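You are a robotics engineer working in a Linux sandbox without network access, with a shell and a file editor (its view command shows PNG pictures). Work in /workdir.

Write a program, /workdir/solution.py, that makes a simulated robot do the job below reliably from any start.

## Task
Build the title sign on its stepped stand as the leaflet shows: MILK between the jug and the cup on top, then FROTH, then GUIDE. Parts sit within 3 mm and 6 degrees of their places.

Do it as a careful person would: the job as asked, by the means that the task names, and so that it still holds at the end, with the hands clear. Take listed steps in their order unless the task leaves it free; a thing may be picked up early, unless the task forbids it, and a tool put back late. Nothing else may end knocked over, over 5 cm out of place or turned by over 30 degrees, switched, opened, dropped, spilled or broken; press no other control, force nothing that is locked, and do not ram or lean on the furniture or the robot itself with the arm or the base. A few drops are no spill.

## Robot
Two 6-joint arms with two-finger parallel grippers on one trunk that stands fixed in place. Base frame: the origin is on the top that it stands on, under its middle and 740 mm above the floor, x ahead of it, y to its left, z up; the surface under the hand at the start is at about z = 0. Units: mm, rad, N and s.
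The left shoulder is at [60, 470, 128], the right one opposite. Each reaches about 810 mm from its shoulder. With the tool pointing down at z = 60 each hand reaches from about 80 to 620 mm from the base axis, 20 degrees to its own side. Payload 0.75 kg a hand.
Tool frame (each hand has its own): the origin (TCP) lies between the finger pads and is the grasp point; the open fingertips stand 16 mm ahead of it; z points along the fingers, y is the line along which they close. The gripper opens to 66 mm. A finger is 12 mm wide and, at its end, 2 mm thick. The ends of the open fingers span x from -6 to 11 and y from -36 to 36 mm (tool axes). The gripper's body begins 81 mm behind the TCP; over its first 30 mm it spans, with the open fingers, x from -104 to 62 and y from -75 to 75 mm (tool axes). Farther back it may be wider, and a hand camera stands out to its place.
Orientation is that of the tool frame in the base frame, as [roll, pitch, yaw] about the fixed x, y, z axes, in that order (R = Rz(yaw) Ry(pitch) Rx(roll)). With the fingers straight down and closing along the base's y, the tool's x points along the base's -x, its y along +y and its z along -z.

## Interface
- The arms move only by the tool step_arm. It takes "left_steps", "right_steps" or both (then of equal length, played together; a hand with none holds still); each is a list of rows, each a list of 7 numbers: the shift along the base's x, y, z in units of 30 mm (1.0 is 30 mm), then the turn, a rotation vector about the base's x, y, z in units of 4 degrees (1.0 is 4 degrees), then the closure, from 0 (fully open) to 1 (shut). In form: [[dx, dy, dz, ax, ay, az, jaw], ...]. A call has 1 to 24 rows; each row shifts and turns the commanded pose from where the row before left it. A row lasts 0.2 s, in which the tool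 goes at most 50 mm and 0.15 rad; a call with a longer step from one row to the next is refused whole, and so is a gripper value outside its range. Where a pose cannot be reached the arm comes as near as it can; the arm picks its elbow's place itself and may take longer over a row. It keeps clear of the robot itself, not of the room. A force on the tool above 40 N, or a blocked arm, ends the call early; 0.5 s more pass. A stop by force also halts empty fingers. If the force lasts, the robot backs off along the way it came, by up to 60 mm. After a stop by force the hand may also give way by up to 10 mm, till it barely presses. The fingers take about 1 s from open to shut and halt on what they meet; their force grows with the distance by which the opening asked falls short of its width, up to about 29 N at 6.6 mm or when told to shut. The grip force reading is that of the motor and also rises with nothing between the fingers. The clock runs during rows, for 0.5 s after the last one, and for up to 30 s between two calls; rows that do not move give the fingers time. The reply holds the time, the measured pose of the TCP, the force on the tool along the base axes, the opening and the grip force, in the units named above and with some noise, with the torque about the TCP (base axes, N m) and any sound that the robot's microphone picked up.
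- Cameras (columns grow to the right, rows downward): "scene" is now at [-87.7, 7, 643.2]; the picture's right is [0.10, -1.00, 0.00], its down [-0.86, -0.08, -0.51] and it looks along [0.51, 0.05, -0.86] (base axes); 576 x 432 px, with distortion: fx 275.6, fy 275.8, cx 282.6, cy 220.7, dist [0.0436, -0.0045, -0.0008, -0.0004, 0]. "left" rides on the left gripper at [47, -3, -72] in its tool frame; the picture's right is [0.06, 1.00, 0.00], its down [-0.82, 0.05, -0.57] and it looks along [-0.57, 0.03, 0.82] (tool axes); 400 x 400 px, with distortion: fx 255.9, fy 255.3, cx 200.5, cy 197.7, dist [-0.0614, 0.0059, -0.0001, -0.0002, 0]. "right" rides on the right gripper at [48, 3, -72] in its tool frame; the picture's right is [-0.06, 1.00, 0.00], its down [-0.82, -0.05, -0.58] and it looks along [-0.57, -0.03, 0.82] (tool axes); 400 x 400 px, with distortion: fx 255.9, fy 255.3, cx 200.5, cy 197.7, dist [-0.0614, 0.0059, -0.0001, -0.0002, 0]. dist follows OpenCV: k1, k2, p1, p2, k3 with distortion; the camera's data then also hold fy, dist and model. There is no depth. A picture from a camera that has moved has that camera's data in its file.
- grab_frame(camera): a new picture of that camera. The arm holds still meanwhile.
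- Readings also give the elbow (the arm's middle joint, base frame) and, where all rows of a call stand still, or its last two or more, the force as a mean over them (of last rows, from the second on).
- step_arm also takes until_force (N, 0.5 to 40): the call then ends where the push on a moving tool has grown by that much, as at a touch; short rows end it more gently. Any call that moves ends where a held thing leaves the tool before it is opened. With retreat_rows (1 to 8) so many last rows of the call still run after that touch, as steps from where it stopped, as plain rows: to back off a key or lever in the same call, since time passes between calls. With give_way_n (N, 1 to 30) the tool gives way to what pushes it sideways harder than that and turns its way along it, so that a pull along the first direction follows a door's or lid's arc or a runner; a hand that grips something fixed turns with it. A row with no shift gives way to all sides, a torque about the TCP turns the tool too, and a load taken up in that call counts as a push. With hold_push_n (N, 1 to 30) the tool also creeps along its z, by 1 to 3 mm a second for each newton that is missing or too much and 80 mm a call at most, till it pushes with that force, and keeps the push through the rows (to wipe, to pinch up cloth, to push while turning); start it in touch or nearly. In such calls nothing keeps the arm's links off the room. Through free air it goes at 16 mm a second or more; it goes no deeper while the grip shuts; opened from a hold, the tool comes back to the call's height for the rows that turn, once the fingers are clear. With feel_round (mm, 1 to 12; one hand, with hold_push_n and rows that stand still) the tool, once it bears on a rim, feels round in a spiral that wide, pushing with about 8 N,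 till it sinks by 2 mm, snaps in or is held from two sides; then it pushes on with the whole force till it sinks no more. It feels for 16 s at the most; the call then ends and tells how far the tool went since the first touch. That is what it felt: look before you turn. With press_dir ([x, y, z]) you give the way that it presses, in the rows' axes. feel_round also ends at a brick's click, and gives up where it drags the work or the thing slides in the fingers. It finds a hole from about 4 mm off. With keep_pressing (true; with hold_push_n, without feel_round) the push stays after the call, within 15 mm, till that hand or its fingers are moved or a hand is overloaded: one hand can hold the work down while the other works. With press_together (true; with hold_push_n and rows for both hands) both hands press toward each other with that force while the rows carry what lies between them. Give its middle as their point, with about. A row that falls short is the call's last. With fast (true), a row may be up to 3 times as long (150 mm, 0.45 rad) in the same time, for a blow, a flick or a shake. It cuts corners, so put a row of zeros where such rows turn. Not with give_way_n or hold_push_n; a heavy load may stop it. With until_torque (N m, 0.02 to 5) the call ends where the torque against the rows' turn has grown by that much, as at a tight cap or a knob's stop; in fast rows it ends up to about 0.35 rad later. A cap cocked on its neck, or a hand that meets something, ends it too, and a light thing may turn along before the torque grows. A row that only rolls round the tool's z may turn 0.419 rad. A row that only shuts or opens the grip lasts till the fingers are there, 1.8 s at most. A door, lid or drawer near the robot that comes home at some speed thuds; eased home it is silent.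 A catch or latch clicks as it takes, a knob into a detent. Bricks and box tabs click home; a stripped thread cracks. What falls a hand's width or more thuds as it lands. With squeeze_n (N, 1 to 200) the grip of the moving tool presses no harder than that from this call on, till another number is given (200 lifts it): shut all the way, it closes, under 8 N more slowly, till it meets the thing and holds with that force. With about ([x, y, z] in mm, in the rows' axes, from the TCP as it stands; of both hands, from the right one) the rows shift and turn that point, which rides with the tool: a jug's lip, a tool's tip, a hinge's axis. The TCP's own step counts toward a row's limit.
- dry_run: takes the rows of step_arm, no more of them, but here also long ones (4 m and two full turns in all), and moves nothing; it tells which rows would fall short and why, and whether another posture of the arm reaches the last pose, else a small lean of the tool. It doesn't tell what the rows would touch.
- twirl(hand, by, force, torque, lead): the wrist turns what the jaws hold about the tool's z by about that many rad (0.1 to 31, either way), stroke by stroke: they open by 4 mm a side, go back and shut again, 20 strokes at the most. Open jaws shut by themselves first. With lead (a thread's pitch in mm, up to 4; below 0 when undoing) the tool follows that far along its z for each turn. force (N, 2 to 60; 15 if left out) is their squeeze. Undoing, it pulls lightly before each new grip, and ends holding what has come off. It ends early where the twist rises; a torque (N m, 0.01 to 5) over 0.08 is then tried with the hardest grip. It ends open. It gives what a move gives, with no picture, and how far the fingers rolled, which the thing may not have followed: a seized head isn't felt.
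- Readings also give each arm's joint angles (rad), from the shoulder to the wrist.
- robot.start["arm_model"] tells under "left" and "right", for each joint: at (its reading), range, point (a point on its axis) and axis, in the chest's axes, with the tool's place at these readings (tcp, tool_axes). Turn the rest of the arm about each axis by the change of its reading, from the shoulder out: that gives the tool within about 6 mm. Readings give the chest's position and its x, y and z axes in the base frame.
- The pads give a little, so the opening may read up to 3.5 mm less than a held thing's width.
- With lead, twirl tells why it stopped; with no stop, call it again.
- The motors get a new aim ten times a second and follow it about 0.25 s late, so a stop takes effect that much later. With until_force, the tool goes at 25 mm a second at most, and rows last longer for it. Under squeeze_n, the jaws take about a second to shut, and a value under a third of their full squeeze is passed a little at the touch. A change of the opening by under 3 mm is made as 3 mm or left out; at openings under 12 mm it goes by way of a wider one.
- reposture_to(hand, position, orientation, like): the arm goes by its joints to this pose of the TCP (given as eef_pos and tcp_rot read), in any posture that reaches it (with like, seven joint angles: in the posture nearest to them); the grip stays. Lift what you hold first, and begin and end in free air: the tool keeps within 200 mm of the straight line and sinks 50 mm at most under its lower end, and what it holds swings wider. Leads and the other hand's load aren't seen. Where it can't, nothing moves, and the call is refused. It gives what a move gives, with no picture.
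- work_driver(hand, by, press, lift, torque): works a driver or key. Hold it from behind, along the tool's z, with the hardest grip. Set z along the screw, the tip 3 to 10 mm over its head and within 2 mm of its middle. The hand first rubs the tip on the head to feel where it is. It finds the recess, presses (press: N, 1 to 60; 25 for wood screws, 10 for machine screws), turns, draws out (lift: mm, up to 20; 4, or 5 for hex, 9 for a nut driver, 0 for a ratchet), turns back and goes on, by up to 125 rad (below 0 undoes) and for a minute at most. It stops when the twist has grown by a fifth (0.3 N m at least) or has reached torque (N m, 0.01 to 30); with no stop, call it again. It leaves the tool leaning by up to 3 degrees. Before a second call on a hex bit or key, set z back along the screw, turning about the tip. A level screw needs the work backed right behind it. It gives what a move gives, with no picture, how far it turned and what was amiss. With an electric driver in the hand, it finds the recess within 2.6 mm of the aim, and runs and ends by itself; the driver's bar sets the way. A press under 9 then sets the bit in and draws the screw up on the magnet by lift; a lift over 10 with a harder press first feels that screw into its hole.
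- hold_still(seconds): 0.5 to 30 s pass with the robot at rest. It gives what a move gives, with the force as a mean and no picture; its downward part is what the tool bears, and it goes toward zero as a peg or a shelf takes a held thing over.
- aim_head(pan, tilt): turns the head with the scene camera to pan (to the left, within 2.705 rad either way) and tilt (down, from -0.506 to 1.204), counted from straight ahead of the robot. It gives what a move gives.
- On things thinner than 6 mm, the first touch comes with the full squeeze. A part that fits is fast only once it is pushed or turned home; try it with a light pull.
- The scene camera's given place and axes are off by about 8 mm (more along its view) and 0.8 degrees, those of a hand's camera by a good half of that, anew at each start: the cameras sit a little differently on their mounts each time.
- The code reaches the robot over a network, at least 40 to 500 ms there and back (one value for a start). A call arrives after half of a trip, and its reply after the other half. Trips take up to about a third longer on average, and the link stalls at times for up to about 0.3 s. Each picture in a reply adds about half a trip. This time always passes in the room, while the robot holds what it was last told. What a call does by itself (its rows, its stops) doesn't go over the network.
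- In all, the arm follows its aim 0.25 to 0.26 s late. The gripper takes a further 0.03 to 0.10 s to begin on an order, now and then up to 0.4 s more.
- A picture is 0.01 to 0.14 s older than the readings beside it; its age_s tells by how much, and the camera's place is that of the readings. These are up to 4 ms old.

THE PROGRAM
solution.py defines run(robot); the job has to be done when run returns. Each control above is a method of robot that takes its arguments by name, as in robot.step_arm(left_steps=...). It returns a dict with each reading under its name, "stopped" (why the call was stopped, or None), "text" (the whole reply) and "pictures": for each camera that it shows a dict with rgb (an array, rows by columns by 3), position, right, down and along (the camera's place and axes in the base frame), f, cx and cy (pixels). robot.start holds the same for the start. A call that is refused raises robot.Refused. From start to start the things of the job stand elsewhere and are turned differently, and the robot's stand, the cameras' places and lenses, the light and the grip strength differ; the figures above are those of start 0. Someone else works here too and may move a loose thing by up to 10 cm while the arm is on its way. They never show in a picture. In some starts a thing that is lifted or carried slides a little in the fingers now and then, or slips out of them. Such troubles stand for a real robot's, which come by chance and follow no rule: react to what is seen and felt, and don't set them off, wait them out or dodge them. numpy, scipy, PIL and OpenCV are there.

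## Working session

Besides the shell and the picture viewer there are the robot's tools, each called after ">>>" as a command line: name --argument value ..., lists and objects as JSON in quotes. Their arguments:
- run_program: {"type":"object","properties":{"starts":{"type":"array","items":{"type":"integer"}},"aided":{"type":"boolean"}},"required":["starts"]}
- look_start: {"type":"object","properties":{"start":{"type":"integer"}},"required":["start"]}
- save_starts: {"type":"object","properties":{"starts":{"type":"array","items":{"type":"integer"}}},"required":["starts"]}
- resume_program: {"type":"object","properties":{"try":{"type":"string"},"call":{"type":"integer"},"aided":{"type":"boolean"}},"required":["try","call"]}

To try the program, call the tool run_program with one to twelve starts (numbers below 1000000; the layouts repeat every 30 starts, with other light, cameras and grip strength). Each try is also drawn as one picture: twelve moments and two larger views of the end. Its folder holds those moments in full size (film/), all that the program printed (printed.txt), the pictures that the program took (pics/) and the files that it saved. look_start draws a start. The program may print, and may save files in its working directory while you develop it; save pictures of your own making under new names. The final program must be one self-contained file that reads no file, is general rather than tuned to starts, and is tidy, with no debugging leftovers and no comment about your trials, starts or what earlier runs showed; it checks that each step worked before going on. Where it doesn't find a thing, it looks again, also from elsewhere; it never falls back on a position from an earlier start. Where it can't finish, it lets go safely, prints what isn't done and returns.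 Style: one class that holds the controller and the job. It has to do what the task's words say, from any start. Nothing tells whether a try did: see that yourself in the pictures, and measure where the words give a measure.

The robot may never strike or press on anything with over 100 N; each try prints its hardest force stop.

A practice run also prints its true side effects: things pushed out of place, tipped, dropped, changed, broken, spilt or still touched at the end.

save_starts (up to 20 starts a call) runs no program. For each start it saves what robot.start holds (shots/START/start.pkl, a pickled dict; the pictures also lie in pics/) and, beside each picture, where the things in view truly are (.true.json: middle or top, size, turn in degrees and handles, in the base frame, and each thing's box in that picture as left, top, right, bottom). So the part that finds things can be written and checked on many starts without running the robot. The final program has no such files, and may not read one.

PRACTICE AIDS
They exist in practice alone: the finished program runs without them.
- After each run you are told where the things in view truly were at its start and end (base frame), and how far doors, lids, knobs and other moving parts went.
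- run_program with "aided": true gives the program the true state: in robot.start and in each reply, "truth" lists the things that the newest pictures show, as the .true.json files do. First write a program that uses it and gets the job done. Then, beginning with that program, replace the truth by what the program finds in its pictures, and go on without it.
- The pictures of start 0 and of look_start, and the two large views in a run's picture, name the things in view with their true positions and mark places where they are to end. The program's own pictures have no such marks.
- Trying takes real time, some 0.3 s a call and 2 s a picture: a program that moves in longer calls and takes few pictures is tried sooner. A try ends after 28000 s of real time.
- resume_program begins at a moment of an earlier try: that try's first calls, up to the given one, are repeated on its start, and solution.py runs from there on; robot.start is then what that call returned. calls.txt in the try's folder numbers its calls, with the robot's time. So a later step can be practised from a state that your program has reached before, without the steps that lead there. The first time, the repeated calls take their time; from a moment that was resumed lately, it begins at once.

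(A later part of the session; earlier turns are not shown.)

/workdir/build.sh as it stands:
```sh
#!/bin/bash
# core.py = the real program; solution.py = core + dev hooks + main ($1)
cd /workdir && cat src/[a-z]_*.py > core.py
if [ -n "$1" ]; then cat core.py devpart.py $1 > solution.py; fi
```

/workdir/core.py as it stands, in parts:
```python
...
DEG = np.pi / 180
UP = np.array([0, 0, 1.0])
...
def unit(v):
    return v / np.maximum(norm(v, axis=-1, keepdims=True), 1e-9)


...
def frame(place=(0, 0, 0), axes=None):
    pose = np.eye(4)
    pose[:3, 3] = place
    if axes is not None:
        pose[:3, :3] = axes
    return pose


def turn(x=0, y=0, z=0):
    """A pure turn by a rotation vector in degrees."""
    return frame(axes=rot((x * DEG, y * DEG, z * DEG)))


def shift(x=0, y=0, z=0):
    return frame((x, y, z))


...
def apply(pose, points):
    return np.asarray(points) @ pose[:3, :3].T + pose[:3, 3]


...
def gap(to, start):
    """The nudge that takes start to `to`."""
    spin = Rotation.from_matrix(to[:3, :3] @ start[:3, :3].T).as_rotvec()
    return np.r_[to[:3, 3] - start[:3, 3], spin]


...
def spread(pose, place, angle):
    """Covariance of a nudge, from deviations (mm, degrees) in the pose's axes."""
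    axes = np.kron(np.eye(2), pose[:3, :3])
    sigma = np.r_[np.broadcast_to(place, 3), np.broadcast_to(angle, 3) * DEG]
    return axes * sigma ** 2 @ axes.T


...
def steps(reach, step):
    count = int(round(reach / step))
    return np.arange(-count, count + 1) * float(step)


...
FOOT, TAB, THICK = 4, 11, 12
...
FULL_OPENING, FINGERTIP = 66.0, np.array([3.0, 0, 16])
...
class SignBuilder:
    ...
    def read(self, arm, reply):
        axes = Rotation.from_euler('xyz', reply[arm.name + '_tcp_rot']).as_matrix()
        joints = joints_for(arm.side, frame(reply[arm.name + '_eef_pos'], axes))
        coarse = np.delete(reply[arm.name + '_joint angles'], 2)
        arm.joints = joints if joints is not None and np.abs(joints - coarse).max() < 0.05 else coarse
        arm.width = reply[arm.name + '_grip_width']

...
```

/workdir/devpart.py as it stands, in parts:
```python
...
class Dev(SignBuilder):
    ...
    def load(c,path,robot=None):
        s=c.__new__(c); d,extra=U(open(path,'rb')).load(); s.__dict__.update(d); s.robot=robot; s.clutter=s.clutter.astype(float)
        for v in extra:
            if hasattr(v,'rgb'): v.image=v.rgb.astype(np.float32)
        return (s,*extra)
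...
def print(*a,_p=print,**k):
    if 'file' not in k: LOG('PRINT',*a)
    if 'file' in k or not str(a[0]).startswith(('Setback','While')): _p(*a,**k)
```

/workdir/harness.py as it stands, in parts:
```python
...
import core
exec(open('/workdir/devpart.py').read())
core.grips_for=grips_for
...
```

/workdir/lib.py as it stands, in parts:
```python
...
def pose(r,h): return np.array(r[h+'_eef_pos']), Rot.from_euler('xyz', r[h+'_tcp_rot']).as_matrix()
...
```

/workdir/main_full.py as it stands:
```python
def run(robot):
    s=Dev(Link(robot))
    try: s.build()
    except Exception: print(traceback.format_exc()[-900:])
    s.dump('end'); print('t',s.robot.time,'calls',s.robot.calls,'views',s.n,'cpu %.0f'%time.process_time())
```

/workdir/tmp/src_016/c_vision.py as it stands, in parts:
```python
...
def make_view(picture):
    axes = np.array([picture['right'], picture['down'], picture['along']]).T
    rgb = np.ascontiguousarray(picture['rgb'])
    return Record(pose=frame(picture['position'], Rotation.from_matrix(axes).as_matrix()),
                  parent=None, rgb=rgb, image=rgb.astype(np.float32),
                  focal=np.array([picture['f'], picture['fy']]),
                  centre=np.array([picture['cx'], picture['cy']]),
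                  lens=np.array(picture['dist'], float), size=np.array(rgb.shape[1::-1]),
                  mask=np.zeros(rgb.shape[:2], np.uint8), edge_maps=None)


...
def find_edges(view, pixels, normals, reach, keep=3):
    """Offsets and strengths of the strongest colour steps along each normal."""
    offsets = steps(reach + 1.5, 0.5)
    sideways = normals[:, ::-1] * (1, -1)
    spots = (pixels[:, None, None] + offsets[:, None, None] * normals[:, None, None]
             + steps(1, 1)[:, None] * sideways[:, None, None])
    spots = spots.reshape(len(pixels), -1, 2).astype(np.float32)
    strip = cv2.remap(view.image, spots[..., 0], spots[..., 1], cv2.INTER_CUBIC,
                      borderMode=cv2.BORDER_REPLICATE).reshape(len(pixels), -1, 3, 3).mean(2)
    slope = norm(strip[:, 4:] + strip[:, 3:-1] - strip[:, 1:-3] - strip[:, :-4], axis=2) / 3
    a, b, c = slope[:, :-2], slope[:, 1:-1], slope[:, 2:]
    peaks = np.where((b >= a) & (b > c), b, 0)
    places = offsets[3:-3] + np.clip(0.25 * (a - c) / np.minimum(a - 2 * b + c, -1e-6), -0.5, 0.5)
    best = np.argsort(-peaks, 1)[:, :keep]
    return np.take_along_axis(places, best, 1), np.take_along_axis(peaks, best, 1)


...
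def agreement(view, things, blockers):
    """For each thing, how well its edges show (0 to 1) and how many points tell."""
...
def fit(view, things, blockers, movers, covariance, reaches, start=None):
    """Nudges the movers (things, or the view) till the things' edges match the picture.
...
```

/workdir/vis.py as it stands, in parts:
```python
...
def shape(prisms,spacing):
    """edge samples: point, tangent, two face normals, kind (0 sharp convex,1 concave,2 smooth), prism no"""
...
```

View /workdir/tmp/a.png

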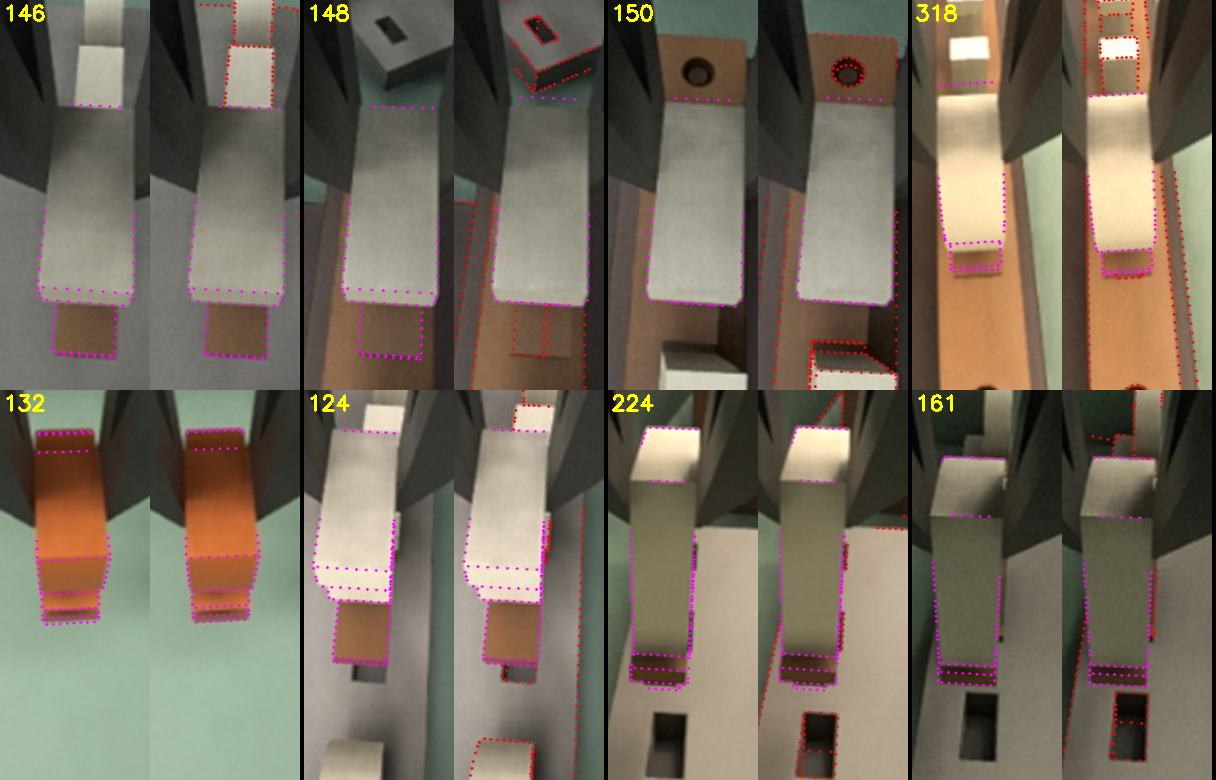

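```bash
cd /workdir && python - <<'E'
def sub(f,a,b):
    s=open('src/'+f).read(); assert s.count(a)==1,(f,a); open('src/'+f,'w').write(s.replace(a,b))
sub('c_vision.py',"""             + steps(1, 1)[:, None] * sideways[:, None, None])""","""             + steps(view.breadth, 1)[:, None] * sideways[:, None, None])""")
sub('c_vision.py',"""borderMode=cv2.BORDER_REPLICATE).reshape(len(pixels), -1, 3, 3).mean(2)""","""borderMode=cv2.BORDER_REPLICATE).reshape(len(pixels), len(offsets), -1, 3).mean(2)""")
sub('c_vision.py',"""    peaks = np.where((b >= a) & (b > c), b, 0)""","""    peaks = np.where((b >= a) & (b > c), b * view.gain, 0)""")
sub('c_vision.py',"mask=np.zeros(rgb.shape[:2], np.uint8), edge_maps=None)","mask=np.zeros(rgb.shape[:2], np.uint8), edge_maps=None, breadth=1, gain=1.0)")
s=open('devpart.py').read()
s=s.replace("if hasattr(v,'rgb'): v.image=v.rgb.astype(np.float32)","if hasattr(v,'rgb'): v.image=v.rgb.astype(np.float32); v.breadth=1; v.gain=1.")
open('devpart.py','w').write(s)
E
./build.sh main_full.py
cat > trk.py <<'E'
PAR=dict(off=.15,jump=6,lat=1.5,down=5,ang=3,pang=10,p0=.7,a0=1.5,w=1.,br=1,gain=1)
for a in sys.argv[1:]:
    if '=' in a: k,x=a.split('='); PAR[k]=float(x)
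def carried(cov,lever):
    J=np.eye(6); J[:3,3:]=np.cross(lever,np.eye(3)); return J@cov@J.T
def track(s,view,pressed):
    P=PAR; arm=view.arm; view.breadth=P['br']; view.gain=P['gain']
    part,tool=arm.held,view.pose@inv(arm.mount)
    expected,pad=tool@arm.hold,tool@frame(FINGERTIP-(0,0,4))
    doubt=carried(spread(tool,(P['p0'],0.5,P['p0']),(1,P['a0'],1)),expected[:3,3]-pad[:3,3])
    down=-unit(UP-tool[:3,1]*tool[2,1]); best=(-np.inf,)
    for drop,angle in [(d,0) for d in (0,2,4,6,8,10,13,-3)]+list(product((0,4) if not pressed else (0,),(-20,-16,-12,-8,-4,4,8,12,16,20) if pressed else (-14,-7,7,14))):
        part.pose=frame(drop*down)@pad@turn(y=angle)@inv(pad)@expected
        fit(view,[part],s.things+[part],[part],doubt,(3,2,2))
        (score,),(count,)=agreement(view,[part],s.things+[part])
        moved=gap(part.pose@inv(expected)@pad,pad); d=moved[:3]@down; lat=moved[:3]@np.cross(down,tool[:3,1]); a=moved[3:]@tool[:3,1]/DEG
        odd=np.hypot(np.hypot(lat/P['lat'],a/P['pang' if pressed else 'ang']),d/(P['down'] if d>0 and not pressed else P['lat']))
        ev=(score-P['off'])*count-P['w']*(P['jump']*(drop!=0 or angle!=0)/2+3*odd)
        if ev>best[0]: best=ev,score*count/(count+5),part.pose
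    part.pose=best[2]; arm.hold=inv(tool)@part.pose
    return best[1]
E
cat > ev_held.py <<'E'
from harness import *
import multiprocessing as mp
os.chdir('/workdir/tmp')
exec(open('/workdir/trk.py').read())
Q=sum((pickle.load(open('/workdir/tmp/held_%s.pkl'%x,'rb')) for x in 'ab'),[])
Q=[q for q in Q if q['run'].split('start')[1] not in('10','11','27','28')]
def err(h,t): E=inv(t)@h; return np.r_[(apply(E,(0,0,-TAB))-(0,0,-TAB))[[0,2]],gap(E,np.eye(4))[4]/DEG]
def one(q):
    cv2.setNumThreads(1); L=[Dev.load(q['run']+'/v%03d.pkl'%i) for i,p in q['views'] if not p]; L=[x for x in L if x[1].arm and x[1].arm.held]
    s,v=L[0]; h0=v.arm.hold; track(s,v,False); h1=v.arm.hold
    s,v=L[-1]; v.arm.hold=h1; sc=track(s,v,False); h2=v.arm.hold
    rs=np.random.RandomState(v.n); tool=v.pose@inv(v.arm.mount); pv=tool@frame(FINGERTIP-(0,0,4))
    v.arm.hold=inv(tool)@shift(z=rs.uniform(2,9))@pv@turn(y=rs.randn()*1.5)@inv(pv)@tool@h1; track(s,v,False); e3=err(v.arm.hold,h1)
    v.arm.hold=inv(tool)@pv@turn(y=rs.uniform(-15,15))@inv(pv)@tool@h1; track(s,v,True); e4=err(v.arm.hold,h1)
    return err(h1,h0),err(h2,h1),e3,e4,sc
with mp.Pool(2) as p: R=p.map(one,Q)
print(sys.argv[1:],end=' ')
for k,n in enumerate(('first','still','slide','press')):
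    e=np.array([r[k] for r in R]); print(n,np.percentile(abs(e),90,axis=0).round(1),((abs(e)>(3,3,6)).any(1)).sum(),end=' | ')
print(len(R),np.sort([r[4] for r in R])[:3])
if '-s' in sys.argv:
  for q,r in zip(Q,R):
    if any((abs(e)>(3,3,6)).any() for e in r[:4]): print(q['run'][-7:],q['kind'],[i for i,p in q['views'] if not p][-1],*[e.round() for e in r[:4]])
E
for a in "" "br=4 gain=2" "br=4 gain=3" "br=4 gain=2 off=0.3" "br=4 gain=2 w=0.6" ; do python ev_held.py $a; done
```

```text
[] first [0.6 0.6 0.5] 3 | still [0.3 0.2 0.3] 0 | slide [1.3 0.9 1.7] 3 | press [0.6 0.2 0.7] 2 | 131 [0.48 0.5  0.51]
['br=4', 'gain=2'] first [0.6 0.6 0.5] 3 | still [0.3 0.2 0.3] 1 | slide [1.2 0.9 1.7] 4 | press [0.6 0.3 0.8] 3 | 131 [0.59 0.64 0.64]
['br=4', 'gain=3'] first [0.6 0.6 0.5] 3 | still [0.3 0.2 0.3] 1 | slide [1.5 1.6 1.8] 8 | press [0.6 0.2 0.8] 5 | 131 [0.63 0.67 0.67]
['br=4', 'gain=2', 'off=0.3'] first [0.6 0.6 0.5] 3 | still [0.3 0.2 0.3] 0 | slide [1.2 0.9 1.7] 2 | press [0.6 0.3 0.8] 2 | 131 [0.59 0.64 0.64]
['br=4', 'gain=2', 'w=0.6'] first [0.6 0.6 0.5] 3 | still [0.3 0.3 0.3] 2 | slide [1.3 1.  1.8] 3 | press [0.6 0.2 0.8] 3 | 131 [0.59 0.64 0.64]
```

```bash
cd /workdir && ls && wc -l src/*.py && cat build.sh
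```

```text
__pycache__
ba.py
build.sh
core.py
dd.py
dev.py
devpart.py
ds.py
ev_held.py
exp_insert.py
glyphs.py
harness.py
hj.py
hv.py
kin.py
lib.py
log.txt
main_full.py
main_hand.py
main_survey.py
mk_held.py
pics
runs
sheet.py
shots
solution.py
src
st.py
start0
t1.py
t10.py
t11.py
t12.py
t13.py
t14.py
t15.py
t16.py
t17.py
t18.py
t19.py
t2.py
t20.py
t21.py
t22.py
t23.py
t24.py
t25.py
t26.py
t27.py
t28.py
t29.py
t3.py
t30.py
t31.py
t32.py
t4.py
t5.py
t6.py
t7.py
t8.py
t9.py
tmp
trk.py
vis.py
   96 src/a_geometry.py
  197 src/b_shapes.py
  317 src/c_vision.py
  145 src/d_find.py
  134 src/e_arm.py
  111 src/f_plan.py
  434 src/g_core.py
  185 src/h_survey.py
  137 src/i_plan.py
  169 src/j_handle.py
   97 src/k_job.py
 2022 total
#!/bin/bash
# core.py = the real program; solution.py = core + dev hooks + main ($1)
cd /workdir && cat src/[a-z]_*.py > core.py
if [ -n "$1" ]; then cat core.py devpart.py $1 > solution.py; fi
```

```bash
cd /workdir && cat src/a_geometry.py src/b_shapes.py
```

```text
"""Builds the MILK / FROTH / GUIDE sign on its stepped stand.

The head camera gives a rough map of the table. The hand cameras refine it by
fitting the edges of known shapes, and the same fits calibrate the arms. Each
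part is looked at before it is taken, in the hand, and after it is put down.

Lengths are in mm. A pose is a 4 x 4 matrix. A part's x runs to the reader's
right, its y away from the reader and its z up.
"""
from collections import Counter
from functools import lru_cache
from itertools import product
from types import SimpleNamespace as Record

import cv2
import numpy as np
from numpy.linalg import inv, norm
from scipy.optimize import least_squares, linear_sum_assignment
from scipy.spatial.transform import Rotation

DEG = np.pi / 180
UP = np.array([0, 0, 1.0])


# ---------------------------------------------------------------- poses

def unit(v):
    return v / np.maximum(norm(v, axis=-1, keepdims=True), 1e-9)


def rot(vector):
    return cv2.Rodrigues(np.array(vector, float))[0]


def frame(place=(0, 0, 0), axes=None):
    pose = np.eye(4)
    pose[:3, 3] = place
    if axes is not None:
        pose[:3, :3] = axes
    return pose


def turn(x=0, y=0, z=0):
    """A pure turn by a rotation vector in degrees."""
    return frame(axes=rot((x * DEG, y * DEG, z * DEG)))


def shift(x=0, y=0, z=0):
    return frame((x, y, z))


def level(x, y, z, yaw):
    return shift(x, y, z) @ turn(z=yaw)


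def heading(pose):
    return np.arctan2(pose[1, 0], pose[0, 0]) / DEG


def apply(pose, points):
    return np.asarray(points) @ pose[:3, :3].T + pose[:3, 3]


def nudge(pose, step):
    """Shifts a pose and turns it about its own origin, in the outer axes."""
    return frame(pose[:3, 3] + step[:3], rot(step[3:]) @ pose[:3, :3])


def gap(to, start):
    """The nudge that takes start to `to`."""
    spin = Rotation.from_matrix(to[:3, :3] @ start[:3, :3].T).as_rotvec()
    return np.r_[to[:3, 3] - start[:3, 3], spin]


def apart(a, b):
    """Distance and angle (degrees) between two poses."""
    step = gap(a, b)
    return norm(step[:3]), norm(step[3:]) / DEG


def spread(pose, place, angle):
    """Covariance of a nudge, from deviations (mm, degrees) in the pose's axes."""
    axes = np.kron(np.eye(2), pose[:3, :3])
    sigma = np.r_[np.broadcast_to(place, 3), np.broadcast_to(angle, 3) * DEG]
    return axes * sigma ** 2 @ axes.T


def lattice(*axes):
    return np.stack(np.meshgrid(*axes, indexing='ij'), -1).reshape(-1, len(axes))


def steps(reach, step):
    count = int(round(reach / step))
    return np.arange(-count, count + 1) * float(step)


# ---------------------------------------------------------------- shapes

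def rect(u, v, width, height):
    return [(u + a * width / 2, v + b * height / 2)
            for a, b in ((-1, -1), (1, -1), (1, 1), (-1, 1))]


def arc(u, v, a, b, start=0, end=360, count=16):
    t = np.linspace(start, end, count, endpoint=abs(end - start) < 360) * DEG
    return list(zip(u + a * np.cos(t), v + b * np.sin(t)))


def mirrored(half, middle=()):
    return half + list(middle) + [(-x, z) for x, z in half[::-1]]


FOOT, TAB, THICK = 4, 11, 12
RAIL_HEIGHT, RACK_HEIGHT, PEG_X, SLOT_PITCH = 16, 20, 128, 41
STEP_SEATS = ((47, 106), (-5, 60), (-57, 14))
ROWS = (('jug', 'M', 'I', 'L', 'K', 'cup'), tuple('FROTH'), tuple('GUIDE'))
GLYPHS = {
    'D': [[(-15, 42), (-15, 0)] + arc(-2, 21, 17, 21, -90, 90, 11),
          [(-7, 34), (-7, 8)] + arc(-2, 21, 9, 13, -90, 90, 11)],
    'E': [[(-13, 42), (-13, 0), (14, 0), (14, 8), (-5, 8), (-5, 17), (10, 17),
           (10, 25), (-5, 25), (-5, 34), (14, 34), (14, 42)]],
    'F': [[(-13, 42), (-13, 0), (-5, 0), (-5, 17), (10, 17), (10, 25), (-5, 25),
           (-5, 34), (14, 34), (14, 42)]],
    'G': [arc(0, 21, 16.3, 21, 47, 316, 17)
          + [(16, 8), (16, 23), (1, 23), (1, 15), (7.4, 15)]
          + arc(0, 21, 8, 13.2, 320, 47, 15)],
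    'H': [mirrored([(7, 17), (7, 0), (15, 0), (15, 42), (7, 42), (7, 25)])],
    'I': [mirrored([(9, 0), (9, 8), (4, 8), (4, 34), (9, 34), (9, 42)])],
    'K': [[(-15, 0), (-7, 0), (-7, 14.2), (-3.3, 17), (7.3, 0), (16.8, 0), (2.2, 24),
           (16.4, 42), (6.4, 42), (-7, 26.3), (-7, 42), (-15, 42)]],
    'L': [[(-13, 0), (14, 0), (14, 8), (-5, 8), (-5, 42), (-13, 42)]],
    'M': [mirrored([(1.8, 8), (9, 24.5), (9, 0), (17, 0), (17, 42), (8, 42)], [(0, 24)])],
    'O': [arc(0, 21, 16.2, 21, count=24), arc(0, 21, 8, 13.2, count=20)],
    'R': [[(-15, 42), (-15, 0), (-7, 0), (-7, 16.4), (-2.3, 16.4), (6.5, 0), (15.8, 0),
           (6.5, 17.6)] + arc(1.1, 29.2, 13.2, 12.8, -50, 90, 8),
          [(-7, 34.1), (-7, 24.3)] + arc(1.1, 29.2, 4.9, 4.9, -90, 90, 8)],
    'T': [mirrored([(4, 0), (4, 34), (15, 34), (15, 42)])],
    'U': [[(-15, 42)] + arc(0, 14.7, 15, 14.7, 180, 360, 13) + [(15, 42), (7, 42)]
          + arc(0, 14.7, 7, 6.9, 360, 180, 9) + [(-7, 42)]],
    'jug': [[(-16, 0), (7, 0), (6.6, 10), (17, 15), (17, 36), (3, 36), (2.7, 40),
             (-4.8, 40), (-17.3, 42), (-12.3, 31)],
            [(4, 32), (12.8, 32), (12.9, 17.5), (5.5, 13.7)]],
    'cup': [[(-14, 0), (2, 0), (4, 2.5), (-0.4, 3.7), (3, 9.7), (8, 9.5), (12, 10.7),
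             (15.8, 13.8), (16.8, 18), (15.8, 22.2), (12.5, 25.8), (8, 27), (5, 27),
             (5, 30), (-17, 30), (-16, 12), (-11.7, 3.7), (-16, 2.5)],
            [(4.6, 23), (8, 23), (11.6, 21.4), (12.7, 18), (11.4, 15), (8, 13.5),
             (4.1, 13.7)]],
}
SYMMETRIC = tuple('HIMOTU')
PAINTED = {'white': [kind for kind in GLYPHS if len(kind) == 1], 'orange': ['jug', 'cup']}
INVENTORY = Counter(sum(ROWS, ()), stand=1, leaflet=1, rack=2, rail5=2, rail6=1)
PRISM_AXES = {'x': np.eye(3)[[1, 2, 0]], 'y': np.eye(3)[[0, 2, 1]], 'z': np.eye(3)}


def prism(loops, axis, start, end, paint):
    """An outline with holes, drawn out along an axis."""
    rings = []
    for number, loop in enumerate(loops):
        a = np.array(loop, float)
        b = np.roll(a, -1, 0)
        anticlockwise = np.sum(a[:, 0] * b[:, 1] - a[:, 1] * b[:, 0]) > 0
        rings.append(a if anticlockwise == (number == 0) else a[::-1])
    a = np.vstack(rings)
    return Record(rings=rings, a=a, b=np.vstack([np.roll(r, -1, 0) for r in rings]),
                  axes=PRISM_AXES[axis], paint=paint,
                  low=np.r_[a.min(0), start], high=np.r_[a.max(0), end])


def inside(solid, points):
    """Which points of the prism's plane lie on its material."""
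    a, b = solid.a, solid.b
    u, v = points[:, :1], points[:, 1:2]
    rise = np.where(b[:, 1] == a[:, 1], 1e-9, b[:, 1] - a[:, 1])
    crossing = a[:, 0] + (v - a[:, 1]) * (b[:, 0] - a[:, 0]) / rise
    return (((a[:, 1] > v) != (b[:, 1] > v)) & (u < crossing)).sum(1) % 2 == 1


SHARP, HOLLOW, ROUNDED = range(3)


def make_shape(prisms, spacing, boxes=None):
    """Samples the edges of a set of prisms, and boxes them for clearance tests."""
    rows = []

    def add(solid, p, q, normal_a, normal_b, kind):
        length = norm(q - p)
        count = max(1, int(round(length / spacing - 0.01)))
        for t in (np.arange(count) + 0.5) / count:
            vectors = np.array([p + t * (q - p), (q - p) / length, normal_a, normal_b])
            rows.append(np.r_[(vectors @ solid.axes).ravel(), kind, length / count])

    for solid in prisms:
        start, end = solid.low[2], solid.high[2]
        for ring in solid.rings:
            way = unit(np.roll(ring, -1, 0) - ring)
            normal = np.c_[way[:, 1], -way[:, 0], np.zeros(len(way))]
            for i, (p, q) in enumerate(zip(ring, np.roll(ring, -1, 0))):
                for depth, facing in ((start, -1), (end, 1)):
                    add(solid, np.r_[p, depth], np.r_[q, depth], normal[i],
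                        (0, 0, facing), SHARP)
                convex = way[i - 1, 0] * way[i, 1] > way[i - 1, 1] * way[i, 0]
                smooth = way[i - 1] @ way[i] > 0.85
                if convex or not smooth:
                    add(solid, np.r_[p, start], np.r_[p, end], normal[i - 1], normal[i],
                        ROUNDED if smooth else SHARP if convex else HOLLOW)
    rows = np.array(rows)
    if boxes is None:
        boxes = [(solid.low @ solid.axes, solid.high @ solid.axes) for solid in prisms]
    boxes = np.array(boxes, float)
    low, high = boxes[:, 0].min(0), boxes[:, 1].max(0)
    return Record(prisms=prisms, points=rows[:, :3], ways=rows[:, 3:6],
                  normal_a=rows[:, 6:9], normal_b=rows[:, 9:12], kind=rows[:, 12],
                  span=rows[:, 13], boxes=boxes, low=low, high=high, middle=(low + high) / 2,
                  radius=norm(high - low) / 2)


def piece_shape(name):
    loops = [[(x, z + FOOT) for x, z in loop] for loop in GLYPHS[name]]
    half = THICK / 2
    return make_shape([prism(loops, 'y', -half, half, 'white' if len(name) == 1 else 'orange'),
                       prism([rect(0, 0, 34, THICK)], 'z', 0, FOOT, 'tan'),
                       prism([rect(0, 0, 18, 8)], 'z', -TAB, 0, 'tan')], 1.5)


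def slot_x(index, count):
    return (index - (count - 1) / 2) * SLOT_PITCH


def rail_shape(count):
    holes = [rect(slot_x(i, count), 0, 19, 9) for i in range(count)]
    holes += [arc(x, 0, 4.7, 4.7) for x in (-PEG_X, PEG_X)]
    return make_shape([prism([rect(0, 0, 280, 27.8)] + holes, 'z', 0.3, RAIL_HEIGHT, 'tan')], 2.5)


RACK_SEATS = [((i - 1.5) * 46, y) for y in (28, -28) for i in range(4)]


def rack_shape():
    holes = [rect(x, y, 20.6, 10.2) for x, y in RACK_SEATS]
    return make_shape([prism([rect(0, 0, 188, 92)] + holes, 'z', 2, RACK_HEIGHT, 'grey')], 3)


def stand_shape():
    side = [(-78, 2), (78, 2), (78, 106), (26, 106), (26, 60), (-26, 60), (-26, 14), (-78, 14)]
    prisms = [prism([side], 'x', -142, 142, 'brown')]
    boxes = [((-142, front, 0), (142, 78, top)) for front, top in ((26, 106), (-26, 60), (-78, 14))]
    for (y, z), x in product(STEP_SEATS, (-PEG_X, PEG_X)):
        prisms.append(prism([arc(x, y, 4, 4)], 'z', z, z + 11.5, 'tan'))
        boxes.append(((x - 4, y - 4, z), (x + 4, y + 4, z + 12)))
    return make_shape(prisms, 3, boxes)


def leaflet_shape():
    """The leaflet leaning back on its riser; the origin lies under its lower edge."""
    sheet = [(0, 100), (3, 100), (153, 360), (150, 361)]
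    boxes = [((-220, -8, 0), (220, 175, 102))]
    backs = (0, 4, 8, 13, 18, 24, 32, 42, 55, 70, 90, 115, 150)
    boxes += [((-212, a, 100), (212, 160, 100 + 1.74 * b)) for a, b in zip(backs, backs[1:])]
    return make_shape([prism([sheet], 'x', -211, 211, 'paper'),
                       prism([rect(0, 84, 440, 182)], 'z', 0, 99, 'green')], 5, boxes)


SHAPES = {name: piece_shape(name) for name in GLYPHS}
SHAPES.update(rail5=rail_shape(5), rail6=rail_shape(6), rack=rack_shape(), stand=stand_shape(),
              leaflet=leaflet_shape())


def make_thing(kind, pose, parent=None):
    """A thing on the map. It is carried along when its parent is moved."""
    return Record(kind=kind, shape=SHAPES[kind], pose=pose, parent=parent, state=None)


def obstacle(pose, *boxes):
    """Something to keep clear of, given as boxes."""
    boxes = np.array(boxes, float)
    return Record(kind='obstacle', pose=pose,
                  shape=Record(boxes=boxes, low=boxes[:, 0].min(0), high=boxes[:, 1].max(0)))


def ancestry(thing):
    while thing is not None:
        yield thing
        thing = thing.parent


def among(thing, things):
    return any(thing is other for other in things)


def middle(thing):
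    return apply(thing.pose, thing.shape.middle)
```

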